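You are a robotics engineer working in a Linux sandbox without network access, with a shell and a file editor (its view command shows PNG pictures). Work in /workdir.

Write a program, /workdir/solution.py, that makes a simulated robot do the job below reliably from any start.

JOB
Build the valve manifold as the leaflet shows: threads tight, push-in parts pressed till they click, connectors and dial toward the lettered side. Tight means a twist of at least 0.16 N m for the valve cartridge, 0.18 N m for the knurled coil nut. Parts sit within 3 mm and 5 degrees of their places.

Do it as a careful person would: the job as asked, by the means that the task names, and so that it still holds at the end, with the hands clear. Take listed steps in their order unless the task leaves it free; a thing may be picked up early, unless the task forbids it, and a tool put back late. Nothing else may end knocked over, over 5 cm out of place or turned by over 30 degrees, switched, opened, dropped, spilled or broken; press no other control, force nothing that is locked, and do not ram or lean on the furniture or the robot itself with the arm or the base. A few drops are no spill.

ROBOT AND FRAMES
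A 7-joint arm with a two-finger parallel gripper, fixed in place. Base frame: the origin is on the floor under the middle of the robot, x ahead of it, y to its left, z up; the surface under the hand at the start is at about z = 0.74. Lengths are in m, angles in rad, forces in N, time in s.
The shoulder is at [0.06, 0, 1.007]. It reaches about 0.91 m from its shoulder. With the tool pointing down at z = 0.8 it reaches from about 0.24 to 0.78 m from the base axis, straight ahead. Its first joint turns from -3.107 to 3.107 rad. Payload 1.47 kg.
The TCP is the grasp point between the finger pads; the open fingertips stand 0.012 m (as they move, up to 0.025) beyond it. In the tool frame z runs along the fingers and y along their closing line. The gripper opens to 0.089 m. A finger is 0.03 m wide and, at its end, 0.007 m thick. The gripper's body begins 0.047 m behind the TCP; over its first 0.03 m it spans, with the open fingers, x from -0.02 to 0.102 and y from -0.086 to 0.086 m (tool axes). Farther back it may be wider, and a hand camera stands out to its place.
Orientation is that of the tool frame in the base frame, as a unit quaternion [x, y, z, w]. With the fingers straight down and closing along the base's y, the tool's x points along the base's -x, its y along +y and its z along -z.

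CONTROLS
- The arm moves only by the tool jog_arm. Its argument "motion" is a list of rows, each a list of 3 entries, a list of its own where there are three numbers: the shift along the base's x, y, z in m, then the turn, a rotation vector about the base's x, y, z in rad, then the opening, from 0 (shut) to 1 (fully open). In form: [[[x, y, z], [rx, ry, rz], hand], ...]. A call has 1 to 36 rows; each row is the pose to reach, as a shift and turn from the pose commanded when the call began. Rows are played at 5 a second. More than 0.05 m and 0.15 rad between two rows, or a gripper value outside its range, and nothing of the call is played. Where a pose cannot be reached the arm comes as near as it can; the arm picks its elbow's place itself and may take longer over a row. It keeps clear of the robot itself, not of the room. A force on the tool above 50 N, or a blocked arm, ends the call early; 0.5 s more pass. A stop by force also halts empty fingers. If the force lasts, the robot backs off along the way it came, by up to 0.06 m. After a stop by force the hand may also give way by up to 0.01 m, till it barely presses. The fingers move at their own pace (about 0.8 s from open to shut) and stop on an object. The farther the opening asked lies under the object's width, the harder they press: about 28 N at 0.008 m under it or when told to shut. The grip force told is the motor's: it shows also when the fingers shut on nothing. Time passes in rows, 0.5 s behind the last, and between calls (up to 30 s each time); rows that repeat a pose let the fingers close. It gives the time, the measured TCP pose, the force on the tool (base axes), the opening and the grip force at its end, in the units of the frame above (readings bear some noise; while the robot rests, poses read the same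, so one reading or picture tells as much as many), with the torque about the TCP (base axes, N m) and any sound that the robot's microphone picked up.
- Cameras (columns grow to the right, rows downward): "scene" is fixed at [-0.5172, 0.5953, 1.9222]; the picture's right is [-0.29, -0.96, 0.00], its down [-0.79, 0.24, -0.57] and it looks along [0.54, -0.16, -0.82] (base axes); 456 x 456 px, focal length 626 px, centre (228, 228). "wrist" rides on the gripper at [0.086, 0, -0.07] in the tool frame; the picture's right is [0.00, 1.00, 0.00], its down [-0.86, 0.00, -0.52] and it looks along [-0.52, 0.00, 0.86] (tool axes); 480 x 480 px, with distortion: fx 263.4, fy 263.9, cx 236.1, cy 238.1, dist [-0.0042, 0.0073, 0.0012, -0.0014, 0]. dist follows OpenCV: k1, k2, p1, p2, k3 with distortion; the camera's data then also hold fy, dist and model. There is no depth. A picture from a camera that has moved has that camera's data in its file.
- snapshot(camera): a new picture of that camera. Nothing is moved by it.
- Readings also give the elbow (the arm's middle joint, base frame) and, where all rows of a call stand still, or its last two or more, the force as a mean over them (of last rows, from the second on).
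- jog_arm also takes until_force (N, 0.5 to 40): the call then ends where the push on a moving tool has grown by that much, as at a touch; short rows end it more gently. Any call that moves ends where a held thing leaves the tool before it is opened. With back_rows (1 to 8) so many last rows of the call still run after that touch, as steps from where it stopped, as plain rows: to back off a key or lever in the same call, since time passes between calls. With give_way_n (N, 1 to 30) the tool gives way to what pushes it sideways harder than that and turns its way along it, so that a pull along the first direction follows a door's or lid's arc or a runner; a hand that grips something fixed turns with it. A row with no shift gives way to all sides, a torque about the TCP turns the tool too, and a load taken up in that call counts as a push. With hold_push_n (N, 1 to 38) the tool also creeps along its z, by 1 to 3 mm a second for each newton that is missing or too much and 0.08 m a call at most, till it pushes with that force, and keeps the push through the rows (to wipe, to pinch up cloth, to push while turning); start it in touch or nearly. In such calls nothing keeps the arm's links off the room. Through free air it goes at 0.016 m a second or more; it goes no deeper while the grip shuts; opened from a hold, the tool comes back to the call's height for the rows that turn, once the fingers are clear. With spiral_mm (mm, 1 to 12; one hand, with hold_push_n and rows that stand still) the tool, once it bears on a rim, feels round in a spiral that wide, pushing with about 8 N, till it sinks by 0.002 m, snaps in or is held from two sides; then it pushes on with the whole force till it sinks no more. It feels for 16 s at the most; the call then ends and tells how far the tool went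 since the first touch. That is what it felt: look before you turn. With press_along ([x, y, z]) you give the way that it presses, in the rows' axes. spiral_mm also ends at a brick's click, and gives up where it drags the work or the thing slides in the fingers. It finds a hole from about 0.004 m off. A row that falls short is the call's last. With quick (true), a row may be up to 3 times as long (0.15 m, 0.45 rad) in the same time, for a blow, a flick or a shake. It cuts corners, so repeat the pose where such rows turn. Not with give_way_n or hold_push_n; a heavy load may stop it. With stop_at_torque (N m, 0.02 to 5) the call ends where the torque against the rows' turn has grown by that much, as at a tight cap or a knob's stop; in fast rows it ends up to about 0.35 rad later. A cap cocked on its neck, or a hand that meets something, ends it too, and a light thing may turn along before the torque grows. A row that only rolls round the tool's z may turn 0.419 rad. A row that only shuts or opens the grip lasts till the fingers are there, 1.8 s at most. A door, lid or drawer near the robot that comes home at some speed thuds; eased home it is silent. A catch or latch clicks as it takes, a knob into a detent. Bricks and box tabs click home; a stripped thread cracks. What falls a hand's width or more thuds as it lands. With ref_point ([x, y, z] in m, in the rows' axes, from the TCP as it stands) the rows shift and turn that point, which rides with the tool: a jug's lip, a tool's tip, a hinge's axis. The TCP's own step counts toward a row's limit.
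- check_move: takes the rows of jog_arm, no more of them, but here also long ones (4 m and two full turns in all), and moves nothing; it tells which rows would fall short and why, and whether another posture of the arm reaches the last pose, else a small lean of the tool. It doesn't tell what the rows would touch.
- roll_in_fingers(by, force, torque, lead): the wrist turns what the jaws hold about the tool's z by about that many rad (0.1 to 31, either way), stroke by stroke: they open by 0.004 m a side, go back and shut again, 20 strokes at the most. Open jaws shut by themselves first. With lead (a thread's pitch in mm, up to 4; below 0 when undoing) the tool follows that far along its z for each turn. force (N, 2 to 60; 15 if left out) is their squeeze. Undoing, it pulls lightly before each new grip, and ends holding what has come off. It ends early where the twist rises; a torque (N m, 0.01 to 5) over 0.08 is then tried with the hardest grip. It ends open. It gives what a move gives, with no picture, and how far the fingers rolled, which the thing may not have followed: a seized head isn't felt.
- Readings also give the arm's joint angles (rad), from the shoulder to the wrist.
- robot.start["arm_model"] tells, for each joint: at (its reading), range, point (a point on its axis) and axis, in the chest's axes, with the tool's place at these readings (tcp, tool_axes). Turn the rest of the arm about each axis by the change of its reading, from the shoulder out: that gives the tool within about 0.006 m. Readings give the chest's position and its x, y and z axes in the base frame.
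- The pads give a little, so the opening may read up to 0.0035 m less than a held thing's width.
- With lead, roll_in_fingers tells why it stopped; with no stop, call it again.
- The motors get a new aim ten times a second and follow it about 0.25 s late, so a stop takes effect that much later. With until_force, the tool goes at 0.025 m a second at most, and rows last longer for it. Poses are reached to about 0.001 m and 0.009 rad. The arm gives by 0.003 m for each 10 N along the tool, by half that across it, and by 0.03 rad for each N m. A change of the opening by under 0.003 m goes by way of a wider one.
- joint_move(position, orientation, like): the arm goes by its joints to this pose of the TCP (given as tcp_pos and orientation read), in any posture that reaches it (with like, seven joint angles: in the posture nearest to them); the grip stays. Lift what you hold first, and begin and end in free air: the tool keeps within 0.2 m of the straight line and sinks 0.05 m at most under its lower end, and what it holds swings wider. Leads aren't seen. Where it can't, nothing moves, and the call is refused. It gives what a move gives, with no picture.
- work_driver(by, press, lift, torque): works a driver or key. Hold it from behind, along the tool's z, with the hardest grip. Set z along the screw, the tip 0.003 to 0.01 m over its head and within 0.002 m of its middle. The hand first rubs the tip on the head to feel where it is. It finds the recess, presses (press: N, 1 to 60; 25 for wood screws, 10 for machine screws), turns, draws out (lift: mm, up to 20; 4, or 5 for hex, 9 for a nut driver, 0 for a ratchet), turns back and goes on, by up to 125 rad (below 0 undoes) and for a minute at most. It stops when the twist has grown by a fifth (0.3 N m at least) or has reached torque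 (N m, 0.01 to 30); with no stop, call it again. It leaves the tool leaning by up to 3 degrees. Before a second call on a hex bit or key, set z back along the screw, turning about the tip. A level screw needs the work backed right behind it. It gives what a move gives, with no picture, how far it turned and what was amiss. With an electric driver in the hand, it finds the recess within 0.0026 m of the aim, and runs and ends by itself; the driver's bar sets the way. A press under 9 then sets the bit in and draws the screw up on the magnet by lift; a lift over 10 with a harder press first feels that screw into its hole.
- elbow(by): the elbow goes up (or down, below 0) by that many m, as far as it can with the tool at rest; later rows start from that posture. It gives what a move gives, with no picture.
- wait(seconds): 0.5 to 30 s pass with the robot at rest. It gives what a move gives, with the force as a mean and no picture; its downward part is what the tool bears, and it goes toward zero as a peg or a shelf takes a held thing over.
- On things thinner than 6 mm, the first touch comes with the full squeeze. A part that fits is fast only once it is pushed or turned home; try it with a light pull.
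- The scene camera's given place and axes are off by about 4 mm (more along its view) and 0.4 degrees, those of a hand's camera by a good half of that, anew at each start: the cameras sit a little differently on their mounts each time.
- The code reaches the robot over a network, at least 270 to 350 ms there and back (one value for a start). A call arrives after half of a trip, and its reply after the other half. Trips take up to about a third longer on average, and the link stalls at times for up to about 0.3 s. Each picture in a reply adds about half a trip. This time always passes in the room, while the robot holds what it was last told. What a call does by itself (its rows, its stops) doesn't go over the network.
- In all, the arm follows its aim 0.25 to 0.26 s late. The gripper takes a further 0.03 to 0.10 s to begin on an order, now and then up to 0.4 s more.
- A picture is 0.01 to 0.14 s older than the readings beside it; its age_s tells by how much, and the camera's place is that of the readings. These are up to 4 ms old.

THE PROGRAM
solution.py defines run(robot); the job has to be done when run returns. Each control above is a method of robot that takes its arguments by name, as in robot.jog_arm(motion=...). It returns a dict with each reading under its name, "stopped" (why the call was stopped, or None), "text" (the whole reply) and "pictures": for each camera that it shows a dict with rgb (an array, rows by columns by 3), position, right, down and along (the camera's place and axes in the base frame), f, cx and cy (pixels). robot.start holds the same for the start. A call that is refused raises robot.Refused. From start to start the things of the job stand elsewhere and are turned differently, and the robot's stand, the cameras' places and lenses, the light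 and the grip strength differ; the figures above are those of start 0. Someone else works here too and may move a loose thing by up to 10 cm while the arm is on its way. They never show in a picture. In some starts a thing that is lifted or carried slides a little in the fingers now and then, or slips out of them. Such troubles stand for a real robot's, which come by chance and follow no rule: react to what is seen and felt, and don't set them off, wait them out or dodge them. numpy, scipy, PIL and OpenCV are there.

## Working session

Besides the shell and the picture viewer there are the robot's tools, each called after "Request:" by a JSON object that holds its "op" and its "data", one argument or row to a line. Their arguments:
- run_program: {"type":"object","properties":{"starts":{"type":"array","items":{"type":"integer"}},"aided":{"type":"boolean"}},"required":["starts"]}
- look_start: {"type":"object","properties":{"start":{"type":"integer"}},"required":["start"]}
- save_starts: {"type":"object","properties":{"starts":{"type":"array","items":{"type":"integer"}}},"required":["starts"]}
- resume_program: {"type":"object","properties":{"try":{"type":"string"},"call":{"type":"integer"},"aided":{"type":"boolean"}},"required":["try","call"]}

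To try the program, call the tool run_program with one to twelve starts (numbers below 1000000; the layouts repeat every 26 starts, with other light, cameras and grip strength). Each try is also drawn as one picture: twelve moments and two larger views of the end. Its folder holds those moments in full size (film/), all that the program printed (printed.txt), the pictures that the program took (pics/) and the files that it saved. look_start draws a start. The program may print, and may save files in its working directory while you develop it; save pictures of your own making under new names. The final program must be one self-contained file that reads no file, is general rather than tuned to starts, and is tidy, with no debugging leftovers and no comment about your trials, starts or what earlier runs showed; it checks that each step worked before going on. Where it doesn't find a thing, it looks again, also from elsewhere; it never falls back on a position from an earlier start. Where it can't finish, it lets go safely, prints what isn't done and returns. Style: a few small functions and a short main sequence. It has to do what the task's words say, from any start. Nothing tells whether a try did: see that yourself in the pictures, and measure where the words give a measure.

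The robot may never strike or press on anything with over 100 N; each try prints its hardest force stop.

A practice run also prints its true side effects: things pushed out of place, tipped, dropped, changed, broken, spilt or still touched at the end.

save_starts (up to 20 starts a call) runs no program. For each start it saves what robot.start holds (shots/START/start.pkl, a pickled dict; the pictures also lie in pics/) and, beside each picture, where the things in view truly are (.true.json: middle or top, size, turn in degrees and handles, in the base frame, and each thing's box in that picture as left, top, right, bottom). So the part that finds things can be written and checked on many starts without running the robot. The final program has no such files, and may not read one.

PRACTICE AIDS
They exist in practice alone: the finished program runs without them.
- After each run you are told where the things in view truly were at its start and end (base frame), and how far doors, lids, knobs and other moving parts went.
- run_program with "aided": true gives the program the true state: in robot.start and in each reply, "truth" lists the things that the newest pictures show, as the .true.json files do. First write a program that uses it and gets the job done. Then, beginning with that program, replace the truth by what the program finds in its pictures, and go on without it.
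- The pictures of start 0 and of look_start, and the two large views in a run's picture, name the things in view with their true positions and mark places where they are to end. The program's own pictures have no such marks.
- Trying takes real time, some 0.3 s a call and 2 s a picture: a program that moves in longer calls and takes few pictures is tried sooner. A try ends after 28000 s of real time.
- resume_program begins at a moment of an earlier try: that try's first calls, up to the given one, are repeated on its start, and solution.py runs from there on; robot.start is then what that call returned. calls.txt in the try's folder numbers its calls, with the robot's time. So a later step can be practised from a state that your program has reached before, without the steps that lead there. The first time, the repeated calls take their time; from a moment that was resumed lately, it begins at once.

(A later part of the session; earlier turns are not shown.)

View /workdir/tmp/a.png

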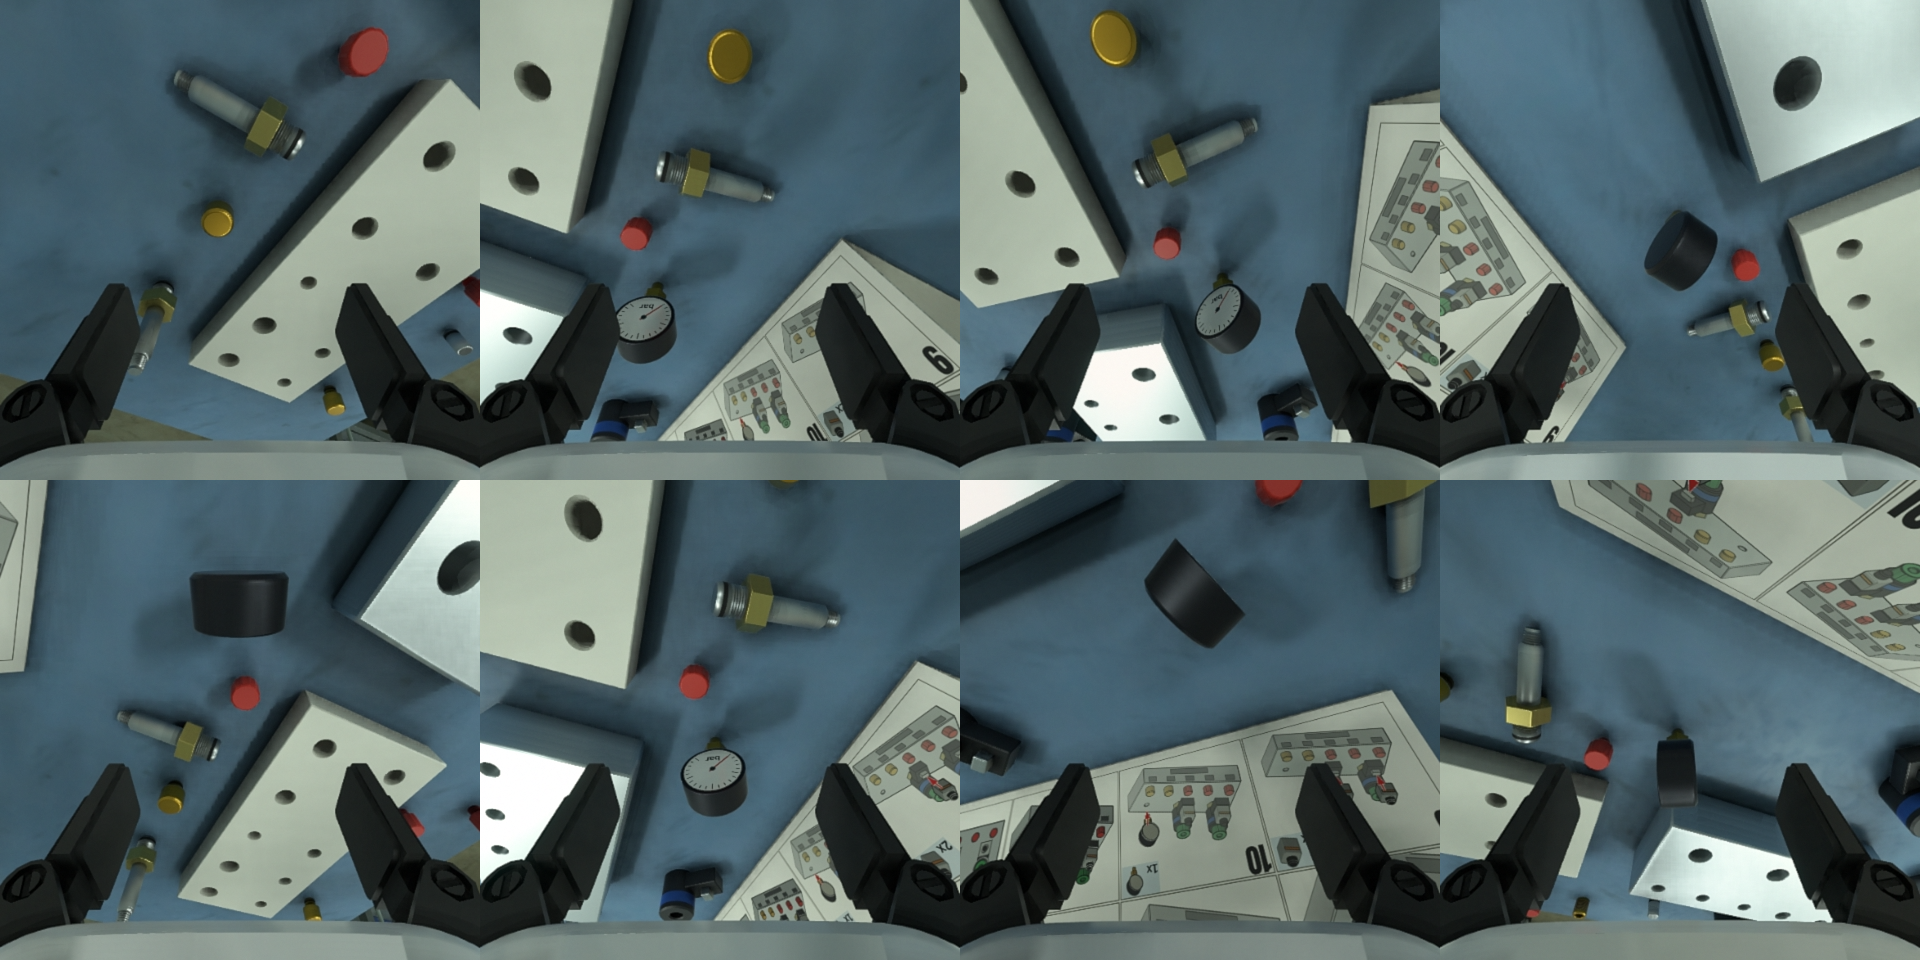

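View /workdir/tmp/b.png

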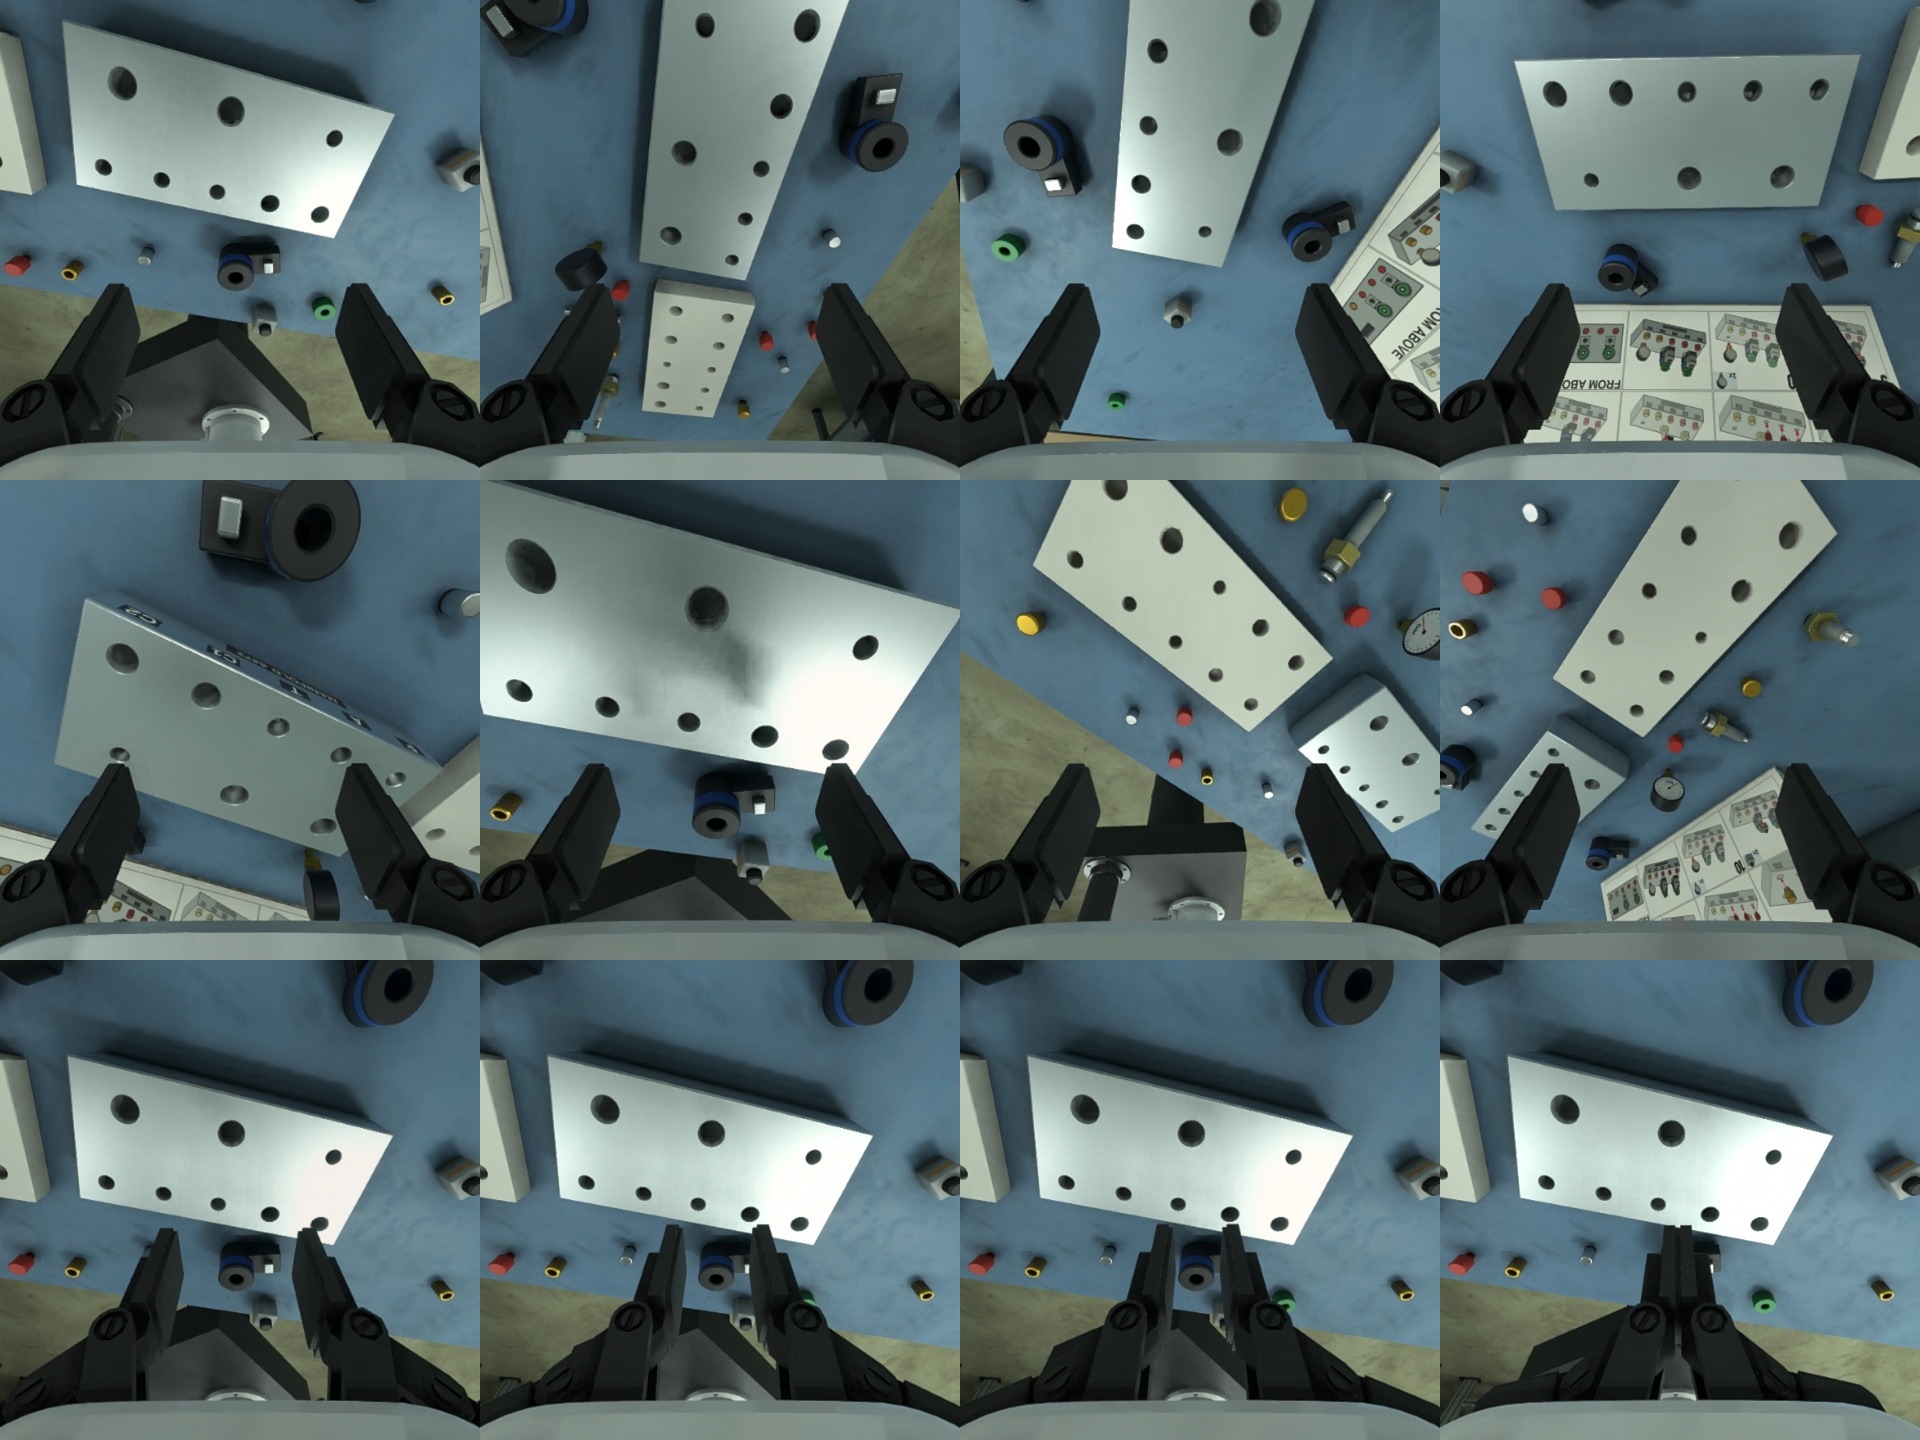

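```bash
cd /workdir; cat > dev/ba.py <<'E'
import numpy as np, cv2, pickle
from scipy.optimize import least_squares
from scipy.spatial.transform import Rotation as Rot
out=pickle.load(open('runs/007_start0/e1.pkl','rb'))
def proj(c,P,m=np.zeros(6)):
    R=np.array([c['right'],c['down'],c['along']]); u,_,vt=np.linalg.svd(R); R=u@vt
    q=((P-c['position'])@R.T-m[:3])@cv2.Rodrigues(m[3:])[0]
    x,y=q[...,0]/q[...,2],q[...,1]/q[...,2]; k1,k2,p1,p2,k3=c['dist']; r=x*x+y*y; g=1+k1*r+k2*r*r
    return np.stack([c['cx']+c['f']*(x*g+2*p1*x*y+p2*(r+2*x*x)),c['cy']+c['fy']*(y*g+p1*(r+2*y*y)+2*p2*x*y)],-1)
def rect(c,ctr,half,res,m=np.zeros(6)):
    g=np.arange(-half,half,res); X,Y=np.meshgrid(g,g); P=np.stack([X+ctr[0],Y+ctr[1],0*X+ctr[2]],-1)
    uv=proj(c,P,m).astype(np.float32); return cv2.remap(c['rgb'],uv[...,0],uv[...,1],cv2.INTER_CUBIC),g
if __name__=='__main__':
  cams=[r['pictures']['wrist'] for n,r in out if n=='man']+[r['pictures']['wrist'] for n,r in out if n=='hand'][:1]
  print({k:v for k,v in cams[0].items() if k!='rgb'})
  ctr=np.array([.33,.432,.78]); obs=[]; ref=None
  for i,c in enumerate(cams):
    im,g=rect(c,ctr,.14,.0004); gr=im.mean(2).astype(np.float32)
    bg=cv2.morphologyEx(gr,cv2.MORPH_CLOSE,cv2.getStructuringElement(cv2.MORPH_ELLIPSE,(61,61)))
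    n,lab,st,ce=cv2.connectedComponentsWithStats((gr<.75*bg).astype(np.uint8))
    hs=[]
    for k in range(1,n):
        w,h,A=st[k,2:5]
        if 20<w<56 and abs(w-h)<4 and A>.6*w*h and bg[int(ce[k][1]),int(ce[k][0])]>95:
            hs.append((ctr[0]+g[0]+(st[k,0]+(w-1)/2)*.0004,ctr[1]+g[0]+(st[k,1]+(h-1)/2)*.0004,(w+h)*.0001))
    if ref is None: ref=np.array(hs); print(ref.round(4))
    for x,y,r in hs:
        d=np.hypot(*(ref[:,:2]-[x,y]).T); j=d.argmin()
        if d[j]>.008: continue
        # edge points
        a=np.linspace(0,2*np.pi,48,endpoint=False); rr=r+np.linspace(-.002,.002,41)
        P=np.stack([x+np.outer(np.cos(a),rr),y+np.outer(np.sin(a),rr),np.full((48,41),.78)],-1); uv=proj(c,P).astype(np.float32)
        v=cv2.remap(c['rgb'].mean(2).astype(np.float32),uv[...,0],uv[...,1],cv2.INTER_CUBIC)
        gd=np.diff(cv2.GaussianBlur(v,(5,1),1),axis=1); k=gd.argmax(1)
        obs.append((i,j,(uv[np.arange(48),k]+uv[np.arange(48),k+1])/2))
  def back(c,uv,z,m):
    K=np.array([[c['f'],0,c['cx']],[0,c['fy'],c['cy']],[0,0,1]]); xy=cv2.undistortPoints(uv[:,None].astype(float),K,c['dist'])[:,0]
    R=np.array([c['right'],c['down'],c['along']]); u,_,vt=np.linalg.svd(R); R=u@vt
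    d=np.c_[xy,np.ones(len(xy))]@cv2.Rodrigues(m[3:])[0].T@R; o=c['position']+m[:3]@R
    return o+d*((z-o[2])/d[:,2])[:,None]
  def res(x,z=None):
    m=x[:6]; H=x[7:].reshape(-1,3); r=[]
    for i,j,uv in obs:
        P=back(cams[i],uv,x[6] if z is None else z,m); r.append((np.hypot(*(P[:,:2]-H[j,:2]).T)-H[j,2])*1000)
    return np.concatenate(r+[m[:3]/.003*.2,m[3:]/.004*.2])
  for z in (None,.78):
    s=least_squares(res,np.r_[np.zeros(6),.78,ref.ravel()],loss='soft_l1',f_scale=.2,args=(z,),x_scale=1e-3)
    print('mount',(s.x[:6]*1000).round(2),'z',s.x[6],'rms',np.median(abs(s.fun)))
    H=s.x[7:].reshape(-1,3)
    small=H[np.argsort(H@[1,1,0])[:5]]; d=np.linalg.svd(small[:,:2]-small[:,:2].mean(0))[2][0]; d*=np.sign(d[0]); o=small[:,:2].mean(0)
    print(o,np.degrees(np.arctan2(d[1],d[0]))); print((np.c_[(H[:,:2]-o)@d,(H[:,:2]-o)@[-d[1],d[0]],H[:,2]*2]*1000).round(2))
  for i in range(len(cams)):
    e=[]
    for ii,j,uv in obs:
        if ii==i:
            P=back(cams[i],uv,.78,s.x[:6])[:,:2]; e.append(P.mean(0)-H[j,:2])
    print(i,len(e),(np.mean(e,0)*1000).round(2),(np.std(e,0)*1000).round(2))
  np.save('tmp/mount0.npy',s.x[:6])
  ims=[]
  for c in cams[0],cams[3]:
    gx,gy=np.meshgrid(np.arange(-.13,.13,.00025),np.arange(.11,-.04,-.00025))
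    P=np.dstack([o[0]+gx*d[0]-gy*d[1],o[1]+gx*d[1]+gy*d[0],0*gx+.78]); uv=proj(c,P,s.x[:6]).astype(np.float32)
    im=cv2.remap(c['rgb'],uv[...,0],uv[...,1],cv2.INTER_CUBIC); gr=im.mean(2)
    print('x edges',[round(-130+.25*(a+.5+np.abs(np.diff(gr[300:330,a:a+120].mean(0))).argmax()),2) for a in (10,900)],'y edges',[round(110-.25*(a+.5+np.abs(np.diff(gr[a:a+100,420:450].mean(1))).argmax()),2) for a in (30,480)])
E
python3 dev/ba.py
```

```text
{'position': array([0.3537, 0.4713, 0.9903]), 'right': array([ 0.851 , -0.5252,  0.0013]), 'down': array([-0.4496, -0.7272,  0.5188]), 'along': array([-0.2716, -0.442 , -0.8549]), 'f': 263.4, 'cx': 236.1, 'cy': 238.1, 'fy': 263.9, 'dist': array([-0.0042,  0.0073,  0.0012, -0.0014,  0.    ]), 'model': 'radial', 'age_s': 0.041}
[[0.3628 0.3446 0.0083]
 [0.33   0.3774 0.0085]
 [0.397  0.399  0.0064]
 [0.2972 0.41   0.007 ]
 [0.2642 0.4426 0.0068]
 [0.3398 0.4556 0.0101]
 [0.2314 0.4754 0.0068]
 [0.2854 0.5096 0.0099]]
mount [-0.72 -6.28 10.91 -0.4  -0.32  2.57] z 0.76909834640427 rms 0.15453912223513822
[0.29687169 0.41060584] -44.98769824287201
[[ 9.203e+01  1.000e-02  1.601e+01]
 [ 4.605e+01 -0.000e+00  1.598e+01]
 [ 7.806e+01  6.201e+01  1.202e+01]
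 [-3.000e-02 -1.000e-02  1.303e+01]
 [-4.605e+01 -1.000e-02  1.304e+01]
 [-1.920e+00  6.192e+01  1.957e+01]
 [-9.201e+01  2.000e-02  1.296e+01]
 [-7.801e+01  6.202e+01  1.971e+01]]
mount [-0.62 -0.65  1.57 -0.43 -0.9   3.14] z 0.757267914143145 rms 0.15687456336541594
[0.2968772  0.41063048] -45.03055767611557
[[ 9.203e+01  1.000e-02  1.601e+01]
 [ 4.606e+01 -0.000e+00  1.598e+01]
 [ 7.806e+01  6.201e+01  1.202e+01]
 [-3.000e-02 -1.000e-02  1.304e+01]
 [-4.605e+01 -2.000e-02  1.304e+01]
 [-1.920e+00  6.192e+01  1.957e+01]
 [-9.201e+01  2.000e-02  1.296e+01]
 [-7.801e+01  6.202e+01  1.971e+01]]
0 8 [-0.07 -0.06] [0.03 0.06]
1 8 [ 0.06 -0.18] [0.08 0.13]
2 7 [-0.06  0.1 ] [0.19 0.11]
3 8 [ 0.11 -0.09] [0.09 0.16]
4 5 [-0.04 -0.21] [0.12 0.1 ]
5 8 [0.04 0.12] [0.11 0.06]
6 7 [-0.04 -0.05] [0.03 0.05]
x edges [np.float64(-114.12), np.float64(113.88)] y edges [np.float64(89.12), np.float64(-19.88)]
x edges [np.float64(-114.12), np.float64(113.88)] y edges [np.float64(88.12), np.float64(-19.88)]
```

```bash
cd /workdir; python3 -c "
import pickle
out=pickle.load(open('runs/007_start0/e1.pkl','rb'))
seen={}
for n,r in out:
    print(n,len(r['truth']),end='; ')
    for t in r['truth']: seen[t['name']]=t
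for k,v in seen.items(): print(v)
"; grep -l manifold shots/*/pics/*.true.json | wc -l; cat shots/*/pics/*.true.json | grep -o '"name": "[^"]*"' | sort | uniq -c
```

```text
cart 16; cart 16; cart 16; gauge 16; gauge 16; gauge 16; gauge 16; gauge 16; man 16; man 16; man 16; man 16; man 16; man 16; rack 16; rack 16; hand 16; hand 16; hand 16; hand 16; {'name': 'gauze strainer', 'centre': [0.095, 0.411, 0.749], 'size': [0.017, 0.017, 0.018], 'yaw': -5.0, 'tilt': 0, 'foot_top_z': [0.74, 0.758]}
{'name': 'solenoid coil', 'centre': [0.274, 0.316, 0.76], 'size': [0.038, 0.068, 0.04], 'yaw': 63.0, 'tilt': 0, 'foot_top_z': [0.74, 0.78]}
{'name': 'steel poppet', 'centre': [0.182, 0.382, 0.751], 'size': [0.014, 0.014, 0.022], 'yaw': -1.0, 'tilt': 0, 'foot_top_z': [0.74, 0.762]}
{'name': 'valve cartridge', 'centre': [0.231, 0.682, 0.751], 'size': [0.03, 0.026, 0.076], 'yaw': 128.0, 'tilt': 99, 'foot_top_z': [0.726, 0.777]}
{'name': 'knurled coil nut', 'centre': [0.316, 0.198, 0.747], 'size': [0.028, 0.028, 0.015], 'yaw': -139.0, 'tilt': 0, 'foot_top_z': [0.74, 0.755]}
{'name': 'coil connector', 'centre': [0.244, 0.227, 0.757], 'size': [0.026, 0.026, 0.035], 'yaw': -138.0, 'tilt': 0, 'foot_top_z': [0.74, 0.775]}
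{'name': 'brass bung', 'centre': [-0.071, 0.628, 0.752], 'size': [0.021, 0.021, 0.024], 'yaw': -120.0, 'tilt': 0, 'foot_top_z': [0.74, 0.764]}
{'name': 'red dust stopper', 'centre': [0.055, 0.448, 0.751], 'size': [0.019, 0.019, 0.023], 'yaw': -68.0, 'tilt': 0, 'foot_top_z': [0.74, 0.763]}
0
    160 "name": "brass bung"
    160 "name": "coil connector"
    160 "name": "gauze strainer"
    160 "name": "knurled coil nut"
    164 "name": "red dust stopper"
    160 "name": "solenoid coil"
    158 "name": "steel poppet"
    158 "name": "valve cartridge"
```

```bash
cd /workdir; cat > dev/a_head.py <<'E'
import itertools

import cv2
import numpy as np
from scipy.optimize import least_squares
from scipy.spatial.transform import Rotation

UP = np.array([0.0, 0.0, 1.0])
BENCH = 0.74                    # height of the bench
DECK = BENCH + 0.04             # height of the block's top
SHOULDER = np.array([0.06, 0.0, 1.007])
FULL_OPEN = 0.0887
LENS = np.array([0.086, 0.0, -0.07])    # the hand camera in the tool frame

# The block's bores as x, y, radius. Its x runs along the lettered side, its y away from it.
BORES = np.array([[-92, 0, 6.5], [-46, 0, 6.5], [0, 0, 6.5], [46, 0, 8], [92, 0, 8],
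                  [-78, 62, 9.8], [-2, 62, 9.8], [78, 62, 6]]) / 1000


class Trouble(Exception):
    """A step did not work out."""


# ---------------------------------------------------------------- geometry

def spin(vector):
    return cv2.Rodrigues(np.asarray(vector, float))[0]


def rotvec(matrix):
    return Rotation.from_matrix(matrix).as_rotvec()


def pose(position=(0, 0, 0), rotation=np.eye(3)):
    matrix = np.eye(4)
    matrix[:3, :3], matrix[:3, 3] = rotation, position
    return matrix


def flat_pose(x, y, z, yaw):
    return pose((x, y, z), spin(UP * yaw))


def moved(frame, shift):
    return pose(shift) @ frame


def apply(frame, points):
    return np.asarray(points) @ frame[:3, :3].T + frame[:3, 3]


def wrap(angle):
    return (angle + np.pi) % (2 * np.pi) - np.pi


def heading(angle):
    return np.array([np.cos(angle), np.sin(angle), 0.0])


def yaw_of(frame):
    return np.arctan2(-frame[0, 1], frame[1, 1])


def bearing(point):
    return np.arctan2(point[1] - SHOULDER[1], point[0] - SHOULDER[0])


def hand_axes(yaw, lean=0.0):
    """Fingers down with the camera toward yaw; a positive lean raises the camera's side."""
    return spin(UP * yaw) @ spin([0, -lean, 0]) @ np.diag([1.0, -1.0, -1.0])

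E
cat > dev/b_arm.py <<'E'

# ---------------------------------------------------------------- arm

class Arm:
    """Moves the tool by absolute poses and keeps the latest readings."""

    def __init__(self, robot):
        self.robot, self.model = robot, robot.start["arm_model"]
        self.chest = np.array(robot.start["chest position"])
        self.reply, self.width = robot.start, FULL_OPEN
        self.aim = self.tool

    @property
    def tool(self):
        return pose(self.reply["tcp_pos"], Rotation.from_quat(self.reply["orientation"]).as_matrix())

    def chain(self, angles):
        """The tool's pose and the joints' points and axes at these joint angles."""
        frame, points, axes = pose(self.chest), [], []
        for point, axis, turn in zip(self.model["point"], self.model["axis"], angles - self.model["at"]):
            points.append(apply(frame, point))
            axes.append(frame[:3, :3] @ axis)
            rotation = spin(np.multiply(axis, turn))
            frame = frame @ pose(point - rotation @ point, rotation)
        tool = frame @ pose(self.model["tcp"], np.transpose(self.model["tool_axes"]))
        return tool, np.array(points), np.array(axes)

    def posture(self, goal):
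        """Joint angles for this pose with the elbow up, or None if it is not in easy reach."""
        wrist = apply(goal, (0, 0, -0.247))
        toward = bearing(wrist)
        angles = np.array([toward, 0.4, 0, 1.8, 0, 0.9, wrap(toward - yaw_of(goal) + np.pi)])
        free = [0, 1, 3, 4, 5, 6]
        for _ in range(30):
            tool, points, axes = self.chain(angles)
            error = np.r_[goal[:3, 3] - tool[:3, 3], cv2.Rodrigues(goal[:3, :3] @ tool[:3, :3].T)[0].ravel()]
            if np.abs(error).max() < 1e-3:
                low, high = np.transpose(self.model["range"])
                easy = np.all((angles > low + 0.12) & (angles < high - 0.12)) and 0.42 < angles[3] < 2.95
                return angles if easy else None
            jacobian = np.vstack([np.cross(axes, tool[:3, 3] - points).T, axes.T])[:, free]
            step = np.linalg.solve(jacobian.T @ jacobian + 1e-4 * np.eye(6), jacobian.T @ error)
            angles[free] += step * min(1, 0.4 / np.abs(step).max())
        return None

    def note(self, reply, goal, exact=True):
        self.reply = reply
        short = reply["stopped"] or any("out of reach" in key for key in reply)
        self.aim = goal if exact and not short else self.tool
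        LOG(self, reply, goal)
        return reply

    def jog(self, goal=None, width=None, step=0.04, rest=0, **options):
        """Goes straight to the goal in rows of this step, then rests for some rows."""
        goal = self.aim if goal is None else goal
        self.width = self.width if width is None else min(width, FULL_OPEN)
        shift, turn = goal[:3, 3] - self.aim[:3, 3], rotvec(goal[:3, :3] @ self.aim[:3, :3].T)
        count = int(np.clip(np.ceil(max(np.linalg.norm(shift) / step, np.linalg.norm(turn) / 0.13)), 1, 36 - rest))
        shares = np.minimum(np.arange(1, count + rest + 1) / count, 1)
        rows = [[(shift * s).tolist(), (turn * s).tolist(), self.width / FULL_OPEN] for s in shares]
        return self.note(self.robot.jog_arm(motion=rows, **options), goal, "hold_push_n" not in options)

    def swing(self, goal):
        """Goes to the goal by the joints, which also brings the elbow back up."""
        angles = self.posture(goal)
        if angles is None:
            raise Trouble("a place is out of reach")
        quaternion = Rotation.from_matrix(goal[:3, :3]).as_quat()
        return self.note(self.robot.joint_move(position=goal[:3, 3].tolist(), orientation=quaternion.tolist(),
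                                               like=angles.tolist()), goal)

E
cat > dev/c_view.py <<'E'

# ---------------------------------------------------------------- pictures

class View:
    """A picture freed of distortion, with its camera's place corrected by the mount's error."""

    def __init__(self, picture, mount=np.zeros(6)):
        self.lens = np.array([[picture["f"], 0, picture["cx"]],
                              [0, picture.get("fy", picture["f"]), picture["cy"]], [0, 0, 1]])
        height, width = picture["rgb"].shape[:2]
        maps = cv2.initUndistortRectifyMap(self.lens, np.array(picture.get("dist", np.zeros(5))), None,
                                           self.lens, (width, height), cv2.CV_32F)
        self.rgb = cv2.remap(picture["rgb"], *maps, cv2.INTER_CUBIC, borderMode=cv2.BORDER_REPLICATE).astype(np.float32)
        axes = np.transpose([picture["right"], picture["down"], picture["along"]])
        self.told = pose(picture["position"], Rotation.from_matrix(axes).as_matrix())
        self.remount(mount)

    def remount(self, mount):
        self.frame = self.told @ pose(mount[:3], spin(mount[3:]))
        self.eye = self.frame[:3, 3]
        self.matrix = self.frame[:3, :3] @ self.lens.T

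    def pixels(self, points):
        rays = (points - self.eye) @ self.matrix
        return rays[..., :2] / np.maximum(rays[..., 2:], 1e-3)

    def on_plane(self, pixels, height):
        pixels = np.asarray(pixels, float)
        rays = np.concatenate([pixels, np.ones_like(pixels[..., :1])], -1) @ np.linalg.inv(self.matrix)
        return self.eye + rays * (height - self.eye[2]) / rays[..., 2:]

    def sample(self, image, points):
        """The image's values at a two-dimensional array of points in space."""
        pixels = self.pixels(points).astype(np.float32)
        return cv2.remap(image, pixels[..., 0], pixels[..., 1], cv2.INTER_LINEAR)


def grid(frame, xs, ys):
    x, y = np.meshgrid(xs, ys)
    return apply(frame, np.dstack([x, y, 0 * x]))


# ---------------------------------------------------------------- the block

def dark_spots(view):
    """Middles of the round dark spots of about a bore's size at the height of the block's top."""
    span = np.arange(-0.4, 0.4, 0.001)
    points = grid(pose(view.on_plane((240, 160), DECK)), span, span)
    grey = view.sample(view.rgb[..., 1], points)
    around = cv2.morphologyEx(grey, cv2.MORPH_CLOSE, np.ones((25, 25), np.uint8))
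    _, _, stats, middles = cv2.connectedComponentsWithStats((grey < 0.75 * around).astype(np.uint8))
    return np.array([points[round(v), round(u), :2] for (_, _, w, h, area), (u, v) in zip(stats, middles)
                     if 8 <= min(w, h) and max(w, h) <= min(25, 1.4 * min(w, h)) and area > 0.5 * w * h])


def match_bores(spots):
    """The block's pose if its pattern of bores is among these spots."""
    best, found = 5.5, None
    spots, bores = spots.reshape(-1, 2) @ [1, 1j], BORES[:, :2] @ [1, 1j]
    for a, b in itertools.permutations(spots, 2):
        for i, j in ((0, 4), (5, 7), (1, 3)):
            turn = (b - a) / (bores[j] - bores[i])
            if abs(abs(turn) - 1) < 0.04:
                origin = a - turn * bores[i]
                misses = np.abs((origin + turn * bores)[:, None] - spots).min(1)
                score = np.clip(1.5 - misses / 0.004, 0, 1).sum()
                if score > best:
                    best, found = score, flat_pose(origin.real, origin.imag, DECK, np.angle(turn))
    return found


def bore_rims(view, block, bores, reach):
    """For each bore in sight, the pixels at which the picture turns from dark to light around it."""
    turns = np.linspace(0, 2 * np.pi, 36, endpoint=False)
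    spokes = np.c_[np.cos(turns), np.sin(turns), 0 * turns]
    rims = []
    for index in bores:
        x, y, radius = BORES[index]
        radii = radius + np.linspace(-reach, reach, 41)
        points = apply(block, [x, y, 0] + spokes[:, None] * radii[:, None])
        pixels = view.pixels(points)
        if pixels.min() > 2 and pixels[..., 0].max() < 477 and pixels[..., 1].max() < 275:
            rise = np.gradient(cv2.GaussianBlur(view.sample(view.rgb[..., 1], points), (9, 1), 2), axis=1)
            rims.append((view, index, pixels[np.arange(len(turns)), rise.argmax(1)]))
    return rims


def rim_misses(rims, block):
    """How far, in mm, the rims' pixels lie from the bores of a block at this pose."""
    return 1000 * np.concatenate([
        np.linalg.norm(view.on_plane(pixels, DECK) - apply(block, [*BORES[index, :2], 0]), axis=1) - BORES[index, 2]
        for view, index, pixels in rims])


def calibrate(views, block):
    """Finds the block's pose and the hand camera's mounting error from views from several sides."""
    def misses(values):
        for view in views:
            view.remount(values[3:])
        return np.r_[rim_misses(rims, flat_pose(*values[:2], DECK, values[2])), values[3:] * 100]

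    values = np.r_[block[:2, 3], yaw_of(block), np.zeros(6)]
    seen = [match_bores(dark_spots(view)) for view in views]
    rims = [rim for view, at in zip(views, seen) if at is not None for rim in bore_rims(view, at, range(8), 0.003)]
    for _ in range(2):
        values = least_squares(misses, values, loss="soft_l1", f_scale=0.2, x_scale=1e-3).x
        error = np.median(np.abs(misses(values)))
        block = flat_pose(*values[:2], DECK, values[2])
        rims = [rim for view in views for rim in bore_rims(view, block, range(8), 0.0015)]
    return block, values[3:], error

E
cat > dev/log.py <<'E'

import pickle, time, sys
SKIP=('stopped','text','clock','tcp_pos','orientation','ft_force','torque','opening','gripper_force','joint angles','elbow','chest position','chest axes','pictures','truth',"joints allow a turn about the tool's z of")
NCALL=[0]
def LOG(arm,l,goal):
    f=sys._getframe(2); names=[]
    while f and len(names)<3 and f.f_code.co_name not in('run','<module>'): names.append(f.f_code.co_name); f=f.f_back
    extra={k:v for k,v in l.items() if k not in SKIP}
    t=arm.tool; e=t[:3,3]-goal[:3,3]; r=rotvec(t[:3,:3]@goal[:3,:3].T)
    print('  %6.1f'%l['clock'],'<'.join(names),l['tcp_pos'],'e',(e*1000).round(1),(r*1000).round(0),'F',l['ft_force'],'T',l['torque'],'w',l['opening'],l['gripper_force'],l['stopped'] or '',extra or '')
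E
cat > dev/e2.py <<'E'
def run(robot):
    arm=Arm(robot); out=dict(start=robot.start,views=[])
    def snap(tag):
        r=robot.snapshot(camera='wrist'); out['views'].append((tag,r,arm.reply)); return View(r['pictures']['wrist'])
    P=np.array([t['centre'] for t in robot.start['truth']]); b=[bearing(p) for p in P]; mid=(min(b)+max(b))/2
    at=SHOULDER*[1,1,0]+.52*heading(mid)+UP*1.03
    arm.swing(pose(at,hand_axes(mid))); v=snap('first')
    block=match_bores(dark_spots(v)); print(block)
    by=yaw_of(block); c=apply(block,[0,.031,0]); views=[]
    for d in (-1.57,0.0,1.57):
        yaw=by+np.pi/2+d if d else by+np.pi/2
        arm.swing(pose(c-(.045 if d==0 else 0.0)*heading(yaw)+UP*.15,hand_axes(yaw))); views.append(snap('cal'))
    block,mount,e=calibrate(views,block); print('CAL',block[:2,3],np.degrees(yaw_of(block)),(mount*1000).round(1),e)
    out['block']=block; out['mount']=mount
    for x in (-.45,-.28,-.11,.06,.23,.4):
        yaw=by+np.pi
        g=pose(apply(block,[x,.02,0])+UP*.24,hand_axes(yaw))
        while arm.posture(g) is None: g=moved(g,-.02*heading(bearing(g[:3,3])))
        arm.swing(g); snap('survey')
    rng=np.random.default_rng(int(P[0,0]*1000))
    for i in rng.permutation(len(P))[:4]:
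        p=P[i]; yaw=bearing(p)+rng.uniform(-2,2)
        g=pose([*(p-rng.uniform(0,.07)*heading(yaw))[:2],.85],hand_axes(yaw))
        if arm.posture(g) is None or np.hypot(*(p-SHOULDER)[:2])>.62: continue
        arm.jog(pose([*arm.aim[:2,3],max(arm.aim[2,3],.92)],arm.aim[:3,:3])); arm.swing(moved(g,UP*.07)); arm.jog(g,rest=1); snap('close')
    pickle.dump(out,open('data.pkl','wb'))
E
cat > dev/mk.sh <<'E'
#!/bin/bash
cd /workdir; cat dev/[a-d]_*.py > dev/core.py; cat dev/[f-z]_*.py >> dev/core.py 2>/dev/null; cat dev/core.py dev/log.py "$@" > solution.py
E
chmod +x dev/mk.sh; dev/mk.sh dev/e2.py; python3 -c "
exec(open('solution.py').read())
out=pickle.load(open('runs/007_start0/e1.pkl','rb'))
vs=[View(r['pictures']['wrist']) for n,r in out if n=='man']
for v in vs:
    s=dark_spots(v); b=match_bores(s); print(len(s), None if b is None else (b[:2,3],np.degrees(yaw_of(b))))
t=time.time(); print(calibrate(vs[:3],match_bores(dark_spots(vs[0]))),time.time()-t)
a=Arm(type('R',(),dict(start=pickle.load(open('shots/0/start.pkl','rb')))))
for y in (0,1,2,3,-2): print(a.posture(pose([.45,.144,.8],hand_axes(y))))
"
```

```text
18 (array([0.29744276, 0.40987476]), np.float64(-44.56263613247928))
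22 (array([0.29662741, 0.4098001 ]), np.float64(-44.56263613247928))
14 (array([0.29718427, 0.41075335]), np.float64(-44.56263613247928))
26 (array([0.29653424, 0.41044078]), np.float64(-44.56263613247928))
16 (array([0.29597368, 0.41179854]), np.float64(-45.0))
12 (array([0.29663736, 0.40989637]), np.float64(-44.56263613247928))
(array([[ 0.70896792,  0.70524073,  0.        ,  0.29688493],
       [-0.70524073,  0.70896792,  0.        ,  0.4105109 ],
       [ 0.        ,  0.        ,  1.        ,  0.78      ],
       [ 0.        ,  0.        ,  0.        ,  1.        ]]), array([-5.35582810e-04, -1.69974852e-03,  1.49155999e-03, -5.19068995e-03,
       -3.82653961e-04, -7.38360793e-05]), np.float64(0.14099163785565547)) 0.8690240383148193
[ 3.53716175e-01  1.21899502e-01  0.00000000e+00  2.44186001e+00
 -1.06335814e-04  5.77675919e-01  3.53861757e-01]
[ 3.53721216e-01  1.21937936e-01  0.00000000e+00  2.44180815e+00
 -1.06330553e-04  5.77689338e-01 -6.46133203e-01]
[ 3.53752718e-01  1.21953936e-01  0.00000000e+00  2.44178656e+00
 -1.06327856e-04  5.77694925e-01 -1.64610170e+00]
[ 3.53781719e-01  1.21932793e-01  0.00000000e+00  2.44181509e+00
 -1.06330202e-04  5.77687542e-01 -2.64607269e+00]
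[ 3.53775429e-01  1.21884815e-01  0.00000000e+00  2.44187982e+00
 -1.06336767e-04  5.77670792e-01  2.35392100e+00]
```

Request:
{"op": "run_program", "data": {
  "starts": [1,2,4,7,9,11,13,15,17,18,21,24],
  "aided": true
}}

```text
start 1: the program ran to its end; ended at 48 s after 28 calls; force stops 0; side effects: none; picture: runs/008_start1/film.png
truly, at the start (base frame, m): gauze strainer middle [0.466, 0.129, 0.749], turned 84.0 degrees; solenoid coil middle [0.473, 0.541, 0.76], turned -84.0 degrees; gauze strainer middle [0.49, 0.167, 0.749], turned -104.0 degrees; solenoid coil middle [0.763, 0.043, 0.76], turned 10.0 degrees; steel poppet middle [0.248, 0.651, 0.751], turned 140.0 degrees; steel poppet middle [0.144, 0.417, 0.751], turned 25.0 degrees; valve cartridge middle [0.294, 0.316, 0.778], turned -19.0 degrees; knurled coil nut middle [0.588, 0.426, 0.747], turned 132.0 degrees; coil connector middle [0.611, 0.093, 0.757], turned -99.0 degrees; valve cartridge middle [0.361, 0.554, 0.778], turned -93.0 degrees; knurled coil nut middle [0.556, 0.268, 0.747], turned 128.0 degrees; coil connector middle [0.76, 0.468, 0.757], turned 125.0 degrees; brass bung middle [0.233, 0.361, 0.752], turned 31.0 degrees; brass bung middle [0.197, 0.465, 0.752], turned -105.0 degrees; red dust stopper middle [0.035, 0.643, 0.751], turned 133.0 degrees; red dust stopper middle [0.291, 0.46, 0.751], turned -138.0 degrees
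truly, at the end (base frame, m): gauze strainer middle [0.466, 0.129, 0.749], turned 84.0 degrees; solenoid coil middle [0.473, 0.541, 0.76], turned -84.0 degrees; gauze strainer middle [0.49, 0.167, 0.749], turned -104.0 degrees; solenoid coil middle [0.763, 0.043, 0.76], turned 10.0 degrees; steel poppet middle [0.248, 0.651, 0.751], turned 140.0 degrees; steel poppet middle [0.144, 0.417, 0.751], turned 25.0 degrees; valve cartridge middle [0.294, 0.316, 0.778], turned -19.0 degrees; knurled coil nut middle [0.588, 0.426, 0.747], turned 132.0 degrees; valve cartridge middle [0.361, 0.554, 0.778], turned -93.0 degrees; knurled coil nut middle [0.556, 0.268, 0.747], turned 128.0 degrees; coil connector middle [0.76, 0.468, 0.757], turned 125.0 degrees; brass bung middle [0.233, 0.361, 0.752], turned 31.0 degrees; brass bung middle [0.197, 0.465, 0.752], turned -105.0 degrees; red dust stopper middle [0.035, 0.643, 0.751], turned 133.0 degrees; red dust stopper middle [0.291, 0.46, 0.751], turned -138.0 degrees; red dust stopper middle [0.061, 0.554, 0.751], turned -11.0 degrees
     3.5 swing [0.4087, 0.3857, 1.0298] e [-0.2  0.1 -0.2] [-2.  4. -4.] F [0.3, 0.6, 0.2] T [0.04, -0.02, 0.01] w 0.0888 0.0  
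[[ 0.70710678  0.70710678  0.          0.4050669 ]
 [-0.70710678  0.70710678  0.          0.37407258]
 [ 0.          0.          1.          0.78      ]
 [ 0.          0.          0.          1.        ]]
     7.2 swing [0.4268, 0.3959, 0.9295] e [-0.2 -0.1 -0.5] [ 2.  4. -1.] F [-1.3, 0.4, 0.9] T [0.0, -0.01, -0.01] w 0.0888 0.1  
    10.6 swing [0.3952, 0.3637, 0.93] e [ 0.  -0.5  0. ] [ 1. -2.  2.] F [-0.9, 0.0, -0.2] T [0.04, 0.02, 0.01] w 0.0888 0.0  
    14.0 swing [0.4274, 0.3961, 0.9298] e [ 0.4  0.1 -0.2] [1. 2. 0.] F [-0.2, 0.7, 0.6] T [0.0, 0.01, -0.03] w 0.0888 0.0  
CAL [0.40433387 0.37612097] -44.9930797451221 [-0.8 -0.5 -1.3  1.3 -2.  -4.5] 0.15010909099866981
    18.0 swing [0.0977, 0.6682, 1.0201] e [-0.3 -0.3  0.1] [ 0.  0. -2.] F [0.2, -0.3, -0.9] T [-0.01, 0.02, 0.01] w 0.0888 0.0  
    20.5 swing [0.2207, 0.5881, 1.0196] e [ 0.2 -0.1 -0.4] [ 3.  3. -2.] F [0.2, 0.1, -0.3] T [-0.01, 0.03, 0.02] w 0.0888 0.1  
    22.7 swing [0.3407, 0.4675, 1.0205] e [ 0.  -0.5  0.5] [ 1.  2. -2.] F [-0.9, -0.2, 0.2] T [0.03, 0.0, -0.04] w 0.0888 0.0  
    25.5 swing [0.4605, 0.349, 1.0199] e [-0.4  1.2 -0.1] [ 1.  2. -2.] F [-0.8, 0.1, 0.2] T [-0.01, 0.01, 0.0] w 0.0888 0.1  
    27.4 swing [0.5815, 0.2279, 1.0203] e [0.4 0.3 0.3] [ 3.  3. -0.] F [-0.9, 0.3, -0.4] T [0.05, -0.01, 0.01] w 0.0888 0.1  
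    29.7 swing [0.7007, 0.1083, 1.0196] e [-0.7  0.8 -0.4] [-1.  3. -2.] F [-0.5, 0.4, 0.1] T [0.05, -0.05, 0.01] w 0.0888 0.1  
    32.1 jog [0.7013, 0.107, 1.0203] e [-0.1 -0.5  0.3] [-4.  2. -0.] F [-0.4, -0.4, 0.5] T [0.01, -0.01, 0.04] w 0.0888 0.1  {'mean force': [0.13, 0.09, 0.04]}
    37.2 swing [0.2643, 0.4675, 0.92] e [-0.2 -0.   0. ] [-5. -3.  6.] F [-0.4, -1.0, 0.5] T [-0.02, 0.0, 0.02] w 0.0888 0.1  
    38.7 jog [0.2621, 0.4688, 0.8492] e [-2.4  1.3 -0.8] [-1. -4. -3.] F [0.6, -0.4, -0.7] T [-0.02, 0.0, 0.04] w 0.0888 0.0  
    40.6 jog [0.2642, 0.4665, 0.9197] e [-0.3 -1.  -0.3] [ 1. -4. -3.] F [0.4, 0.0, 0.2] T [-0.02, 0.0, 0.0] w 0.0888 0.1  
    45.2 swing [0.2351, 0.3605, 0.9204] e [0.  0.2 0.4] [ 2. -2. -1.] F [0.3, 0.3, -0.3] T [-0.02, -0.01, 0.0] w 0.0888 0.0  
    46.8 jog [0.235, 0.361, 0.8479] e [-0.1  0.7 -2.1] [ 2. -2. -3.] F [-0.6, 0.2, 0.4] T [-0.04, -0.03, 0.0] w 0.0888 0.0

start 2: the program ran to its end; ended at 57 s after 36 calls; force stops 0; side effects: none; picture: runs/008_start2/film.png
truly, at the start (base frame, m): gauze strainer middle [0.552, -0.272, 0.749], turned 109.0 degrees; solenoid coil middle [0.375, -0.094, 0.76], turned 76.0 degrees; gauze strainer middle [0.288, -0.088, 0.749], turned -60.0 degrees; solenoid coil middle [0.602, -0.001, 0.76], turned 36.0 degrees; steel poppet middle [0.574, 0.362, 0.751], turned -52.0 degrees; steel poppet middle [0.62, 0.186, 0.751], turned -105.0 degrees; valve cartridge middle [0.41, 0.111, 0.751], turned -179.0 degrees; knurled coil nut middle [0.452, -0.294, 0.747], turned -7.0 degrees; coil connector middle [0.375, -0.164, 0.757], turned -64.0 degrees; valve cartridge middle [0.369, 0.001, 0.778], turned 57.0 degrees; knurled coil nut middle [0.329, -0.25, 0.747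], turned -125.0 degrees; coil connector middle [0.427, -0.172, 0.757], turned 74.0 degrees; brass bung middle [0.351, 0.469, 0.752], turned 87.0 degrees; brass bung middle [0.314, 0.323, 0.752], turned -76.0 degrees; red dust stopper middle [0.607, 0.285, 0.751], turned -165.0 degrees; red dust stopper middle [0.354, 0.148, 0.751], turned 30.0 degrees
truly, at the end (base frame, m): gauze strainer middle [0.552, -0.272, 0.749], turned 109.0 degrees; solenoid coil middle [0.375, -0.094, 0.76], turned 76.0 degrees; gauze strainer middle [0.288, -0.088, 0.749], turned -60.0 degrees; solenoid coil middle [0.602, -0.001, 0.76], turned 36.0 degrees; steel poppet middle [0.574, 0.362, 0.751], turned -52.0 degrees; steel poppet middle [0.62, 0.186, 0.751], turned -105.0 degrees; valve cartridge middle [0.41, 0.111, 0.751], turned -179.0 degrees; knurled coil nut middle [0.452, -0.294, 0.747], turned -7.0 degrees; coil connector middle [0.375, -0.164, 0.757], turned -64.0 degrees; valve cartridge middle [0.369, 0.001, 0.778], turned 57.0 degrees; knurled coil nut middle [0.329, -0.25, 0.747], turned -125.0 degrees; coil connector middle [0.427, -0.172, 0.757], turned 74.0 degrees; brass bung middle [0.351, 0.469, 0.752], turned 87.0 degrees; brass bung middle [0.314, 0.323, 0.752], turned -76.0 degrees; red dust stopper middle [0.607, 0.285, 0.751], turned -165.0 degrees; red dust stopper middle [0.354, 0.148, 0.751], turned 30.0 degrees
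 0.  -0.3] [ 3. -0.  1.] F [0.4, -0.5, -0.2] T [-0.05, 0.03, 0.0] w 0.0892 0.1  
CAL [0.45160231 0.02990278] -90.1145179115041 [ 2.8  0.2  2.5 -2.6  3.3 -1.1] 0.14090122854606546
    17.9 swing [0.4731, 0.4796, 1.0199] e [ 0.6 -0.3 -0.1] [ 3. -0.  0.] F [0.3, -0.7, 0.7] T [-0.02, -0.01, 0.01] w 0.0892 0.0  
    21.0 swing [0.4721, 0.3107, 1.0201] e [-0.1  0.8  0.1] [ 3. -0.  0.] F [1.0, -0.3, 0.0] T [-0.01, 0.01, 0.02] w 0.0892 0.0  
    23.1 swing [0.472, 0.14, 1.0197] e [ 0.2  0.1 -0.3] [ 3. -0. -1.] F [1.6, -0.3, 0.2] T [-0.01, 0.01, -0.03] w 0.0892 0.1  
    25.2 swing [0.4711, -0.0299, 1.0202] e [-0.4  0.2  0.2] [ 3. -0. -1.] F [0.2, 0.5, 0.2] T [0.0, 0.02, -0.01] w 0.0892 0.0  
    27.4 swing [0.4708, -0.2, 1.0205] e [-0.3  0.1  0.5] [ 3. -0. -1.] F [-0.8, -0.5, 0.3] T [-0.01, 0.02, 0.01] w 0.0892 0.0  
    30.1 swing [0.4709, -0.3693, 1.0203] e [0.1 0.8 0.3] [0. 0. 0.] F [-0.4, -0.2, -0.8] T [0.02, 0.02, -0.01] w 0.0892 0.1  
    32.4 jog [0.4709, -0.3692, 1.0203] e [0.1 0.9 0.3] [ 3. -0.  0.] F [0.5, 0.8, 0.4] T [0.03, -0.04, 0.03] w 0.0892 0.1  {'mean force': [0.21, 0.15, -0.1]}
    35.1 swing [0.3379, 0.2883, 0.9198] e [-0.7  0.1 -0.2] [1. 2. 1.] F [0.3, 0.7, 0.6] T [0.0, -0.01, 0.01] w 0.0892 0.0  
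    36.5 jog [0.3396, 0.2897, 0.8488] e [ 1.   1.5 -1.2] [0. 0. 2.] F [-0.8, -0.2, 0.2] T [-0.03, 0.0, 0.03] w 0.0892 0.1  
    38.2 jog [0.3387, 0.2895, 0.9203] e [0.1 1.3 0.3] [ 2. -1.  2.] F [0.0, 1.0, -0.2] T [-0.02, 0.0, 0.02] w 0.0892 0.1  
    42.6 swing [0.3651, 0.0381, 0.9199] e [ 0.   0.  -0.1] [-0.  3. -2.] F [0.4, 0.2, -0.7] T [-0.03, 0.01, 0.01] w 0.0892 0.0  
    44.0 jog [0.3655, 0.0392, 0.8501] e [0.4 1.1 0.1] [-0.  3. -1.] F [0.5, -0.4, -0.5] T [-0.02, -0.02, -0.02] w 0.0892 0.1  
    45.8 jog [0.3629, 0.0391, 0.9205] e [-2.2  1.   0.5] [-1. -1.  2.] F [0.1, 0.8, 0.6] T [-0.01, 0.01, 0.04] w 0.0892 0.0  
    48.4 swing [0.5871, 0.0017, 0.9202] e [0.2 0.8 0.2] [ 2. -0.  1.] F [-0.3, -0.5, 0.5] T [-0.02, -0.02, 0.01] w 0.0892 0.0  
    49.9 jog [0.5855, 0.0006, 0.8514] e [-1.4 -0.3  1.4] [ 2. -2. -1.] F [-0.3, -0.1, -0.9] T [-0.02, -0.01, -0.01] w 0.0892 0.0  
    51.6 jog [0.585, 0.0031, 0.9207] e [-1.9  2.2  0.7] [ 2. -2. -1.] F [-0.2, 0.9, -0.3] T [0.01, 0.01, -0.01] w 0.0892 0.0  
    54.5 swing [0.6132, 0.2248, 0.9196] e [ 0.2  0.7 -0.4] [-3. -0.  2.] F [-0.5, -1.3, 0.0] T [0.02, -0.02, 0.01] w 0.0892 0.1  
    55.9 jog [0.6124, 0.2254, 0.8492] e [-0.6  1.3 -0.8] [-1. -2.  4.] F [-0.5, 0.4, -0.1] T [0.01, 0.02, 0.0] w 0.0892 0.1

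start 4: the program ran to its end; ended at 55 s after 36 calls; force stops 0; side effects: none; picture: runs/008_start4/film.png
truly, at the start (base frame, m): gauze strainer middle [0.677, -0.112, 0.749], turned 3.0 degrees; solenoid coil middle [0.666, -0.203, 0.76], turned 92.0 degrees; gauze strainer middle [0.483, -0.294, 0.749], turned -9.0 degrees; solenoid coil middle [0.352, -0.301, 0.76], turned -73.0 degrees; steel poppet middle [0.375, -0.021, 0.751], turned -57.0 degrees; steel poppet middle [0.339, -0.004, 0.751], turned 47.0 degrees; valve cartridge middle [0.591, 0.471, 0.778], turned -19.0 degrees; knurled coil nut middle [0.299, -0.12, 0.747], turned -99.0 degrees; coil connector middle [0.631, -0.064, 0.757], turned 17.0 degrees; valve cartridge middle [0.574, 0.096, 0.778], turned -173.0 degrees; knurled coil nut middle [0.553, -0.227, 0.747], turned 21.0 degrees; coil connector middle [0.515, -0.338, 0.757], turned 144.0 degrees; brass bung middle [0.371, 0.196, 0.752], turned -39.0 degrees; brass bung middle [0.58, -0.04, 0.752], turned -131.0 degrees; red dust stopper middle [0.588, 0.286, 0.751], turned -22.0 degrees; red dust stopper middle [0.298, 0.288, 0.751], turned 147.0 degrees
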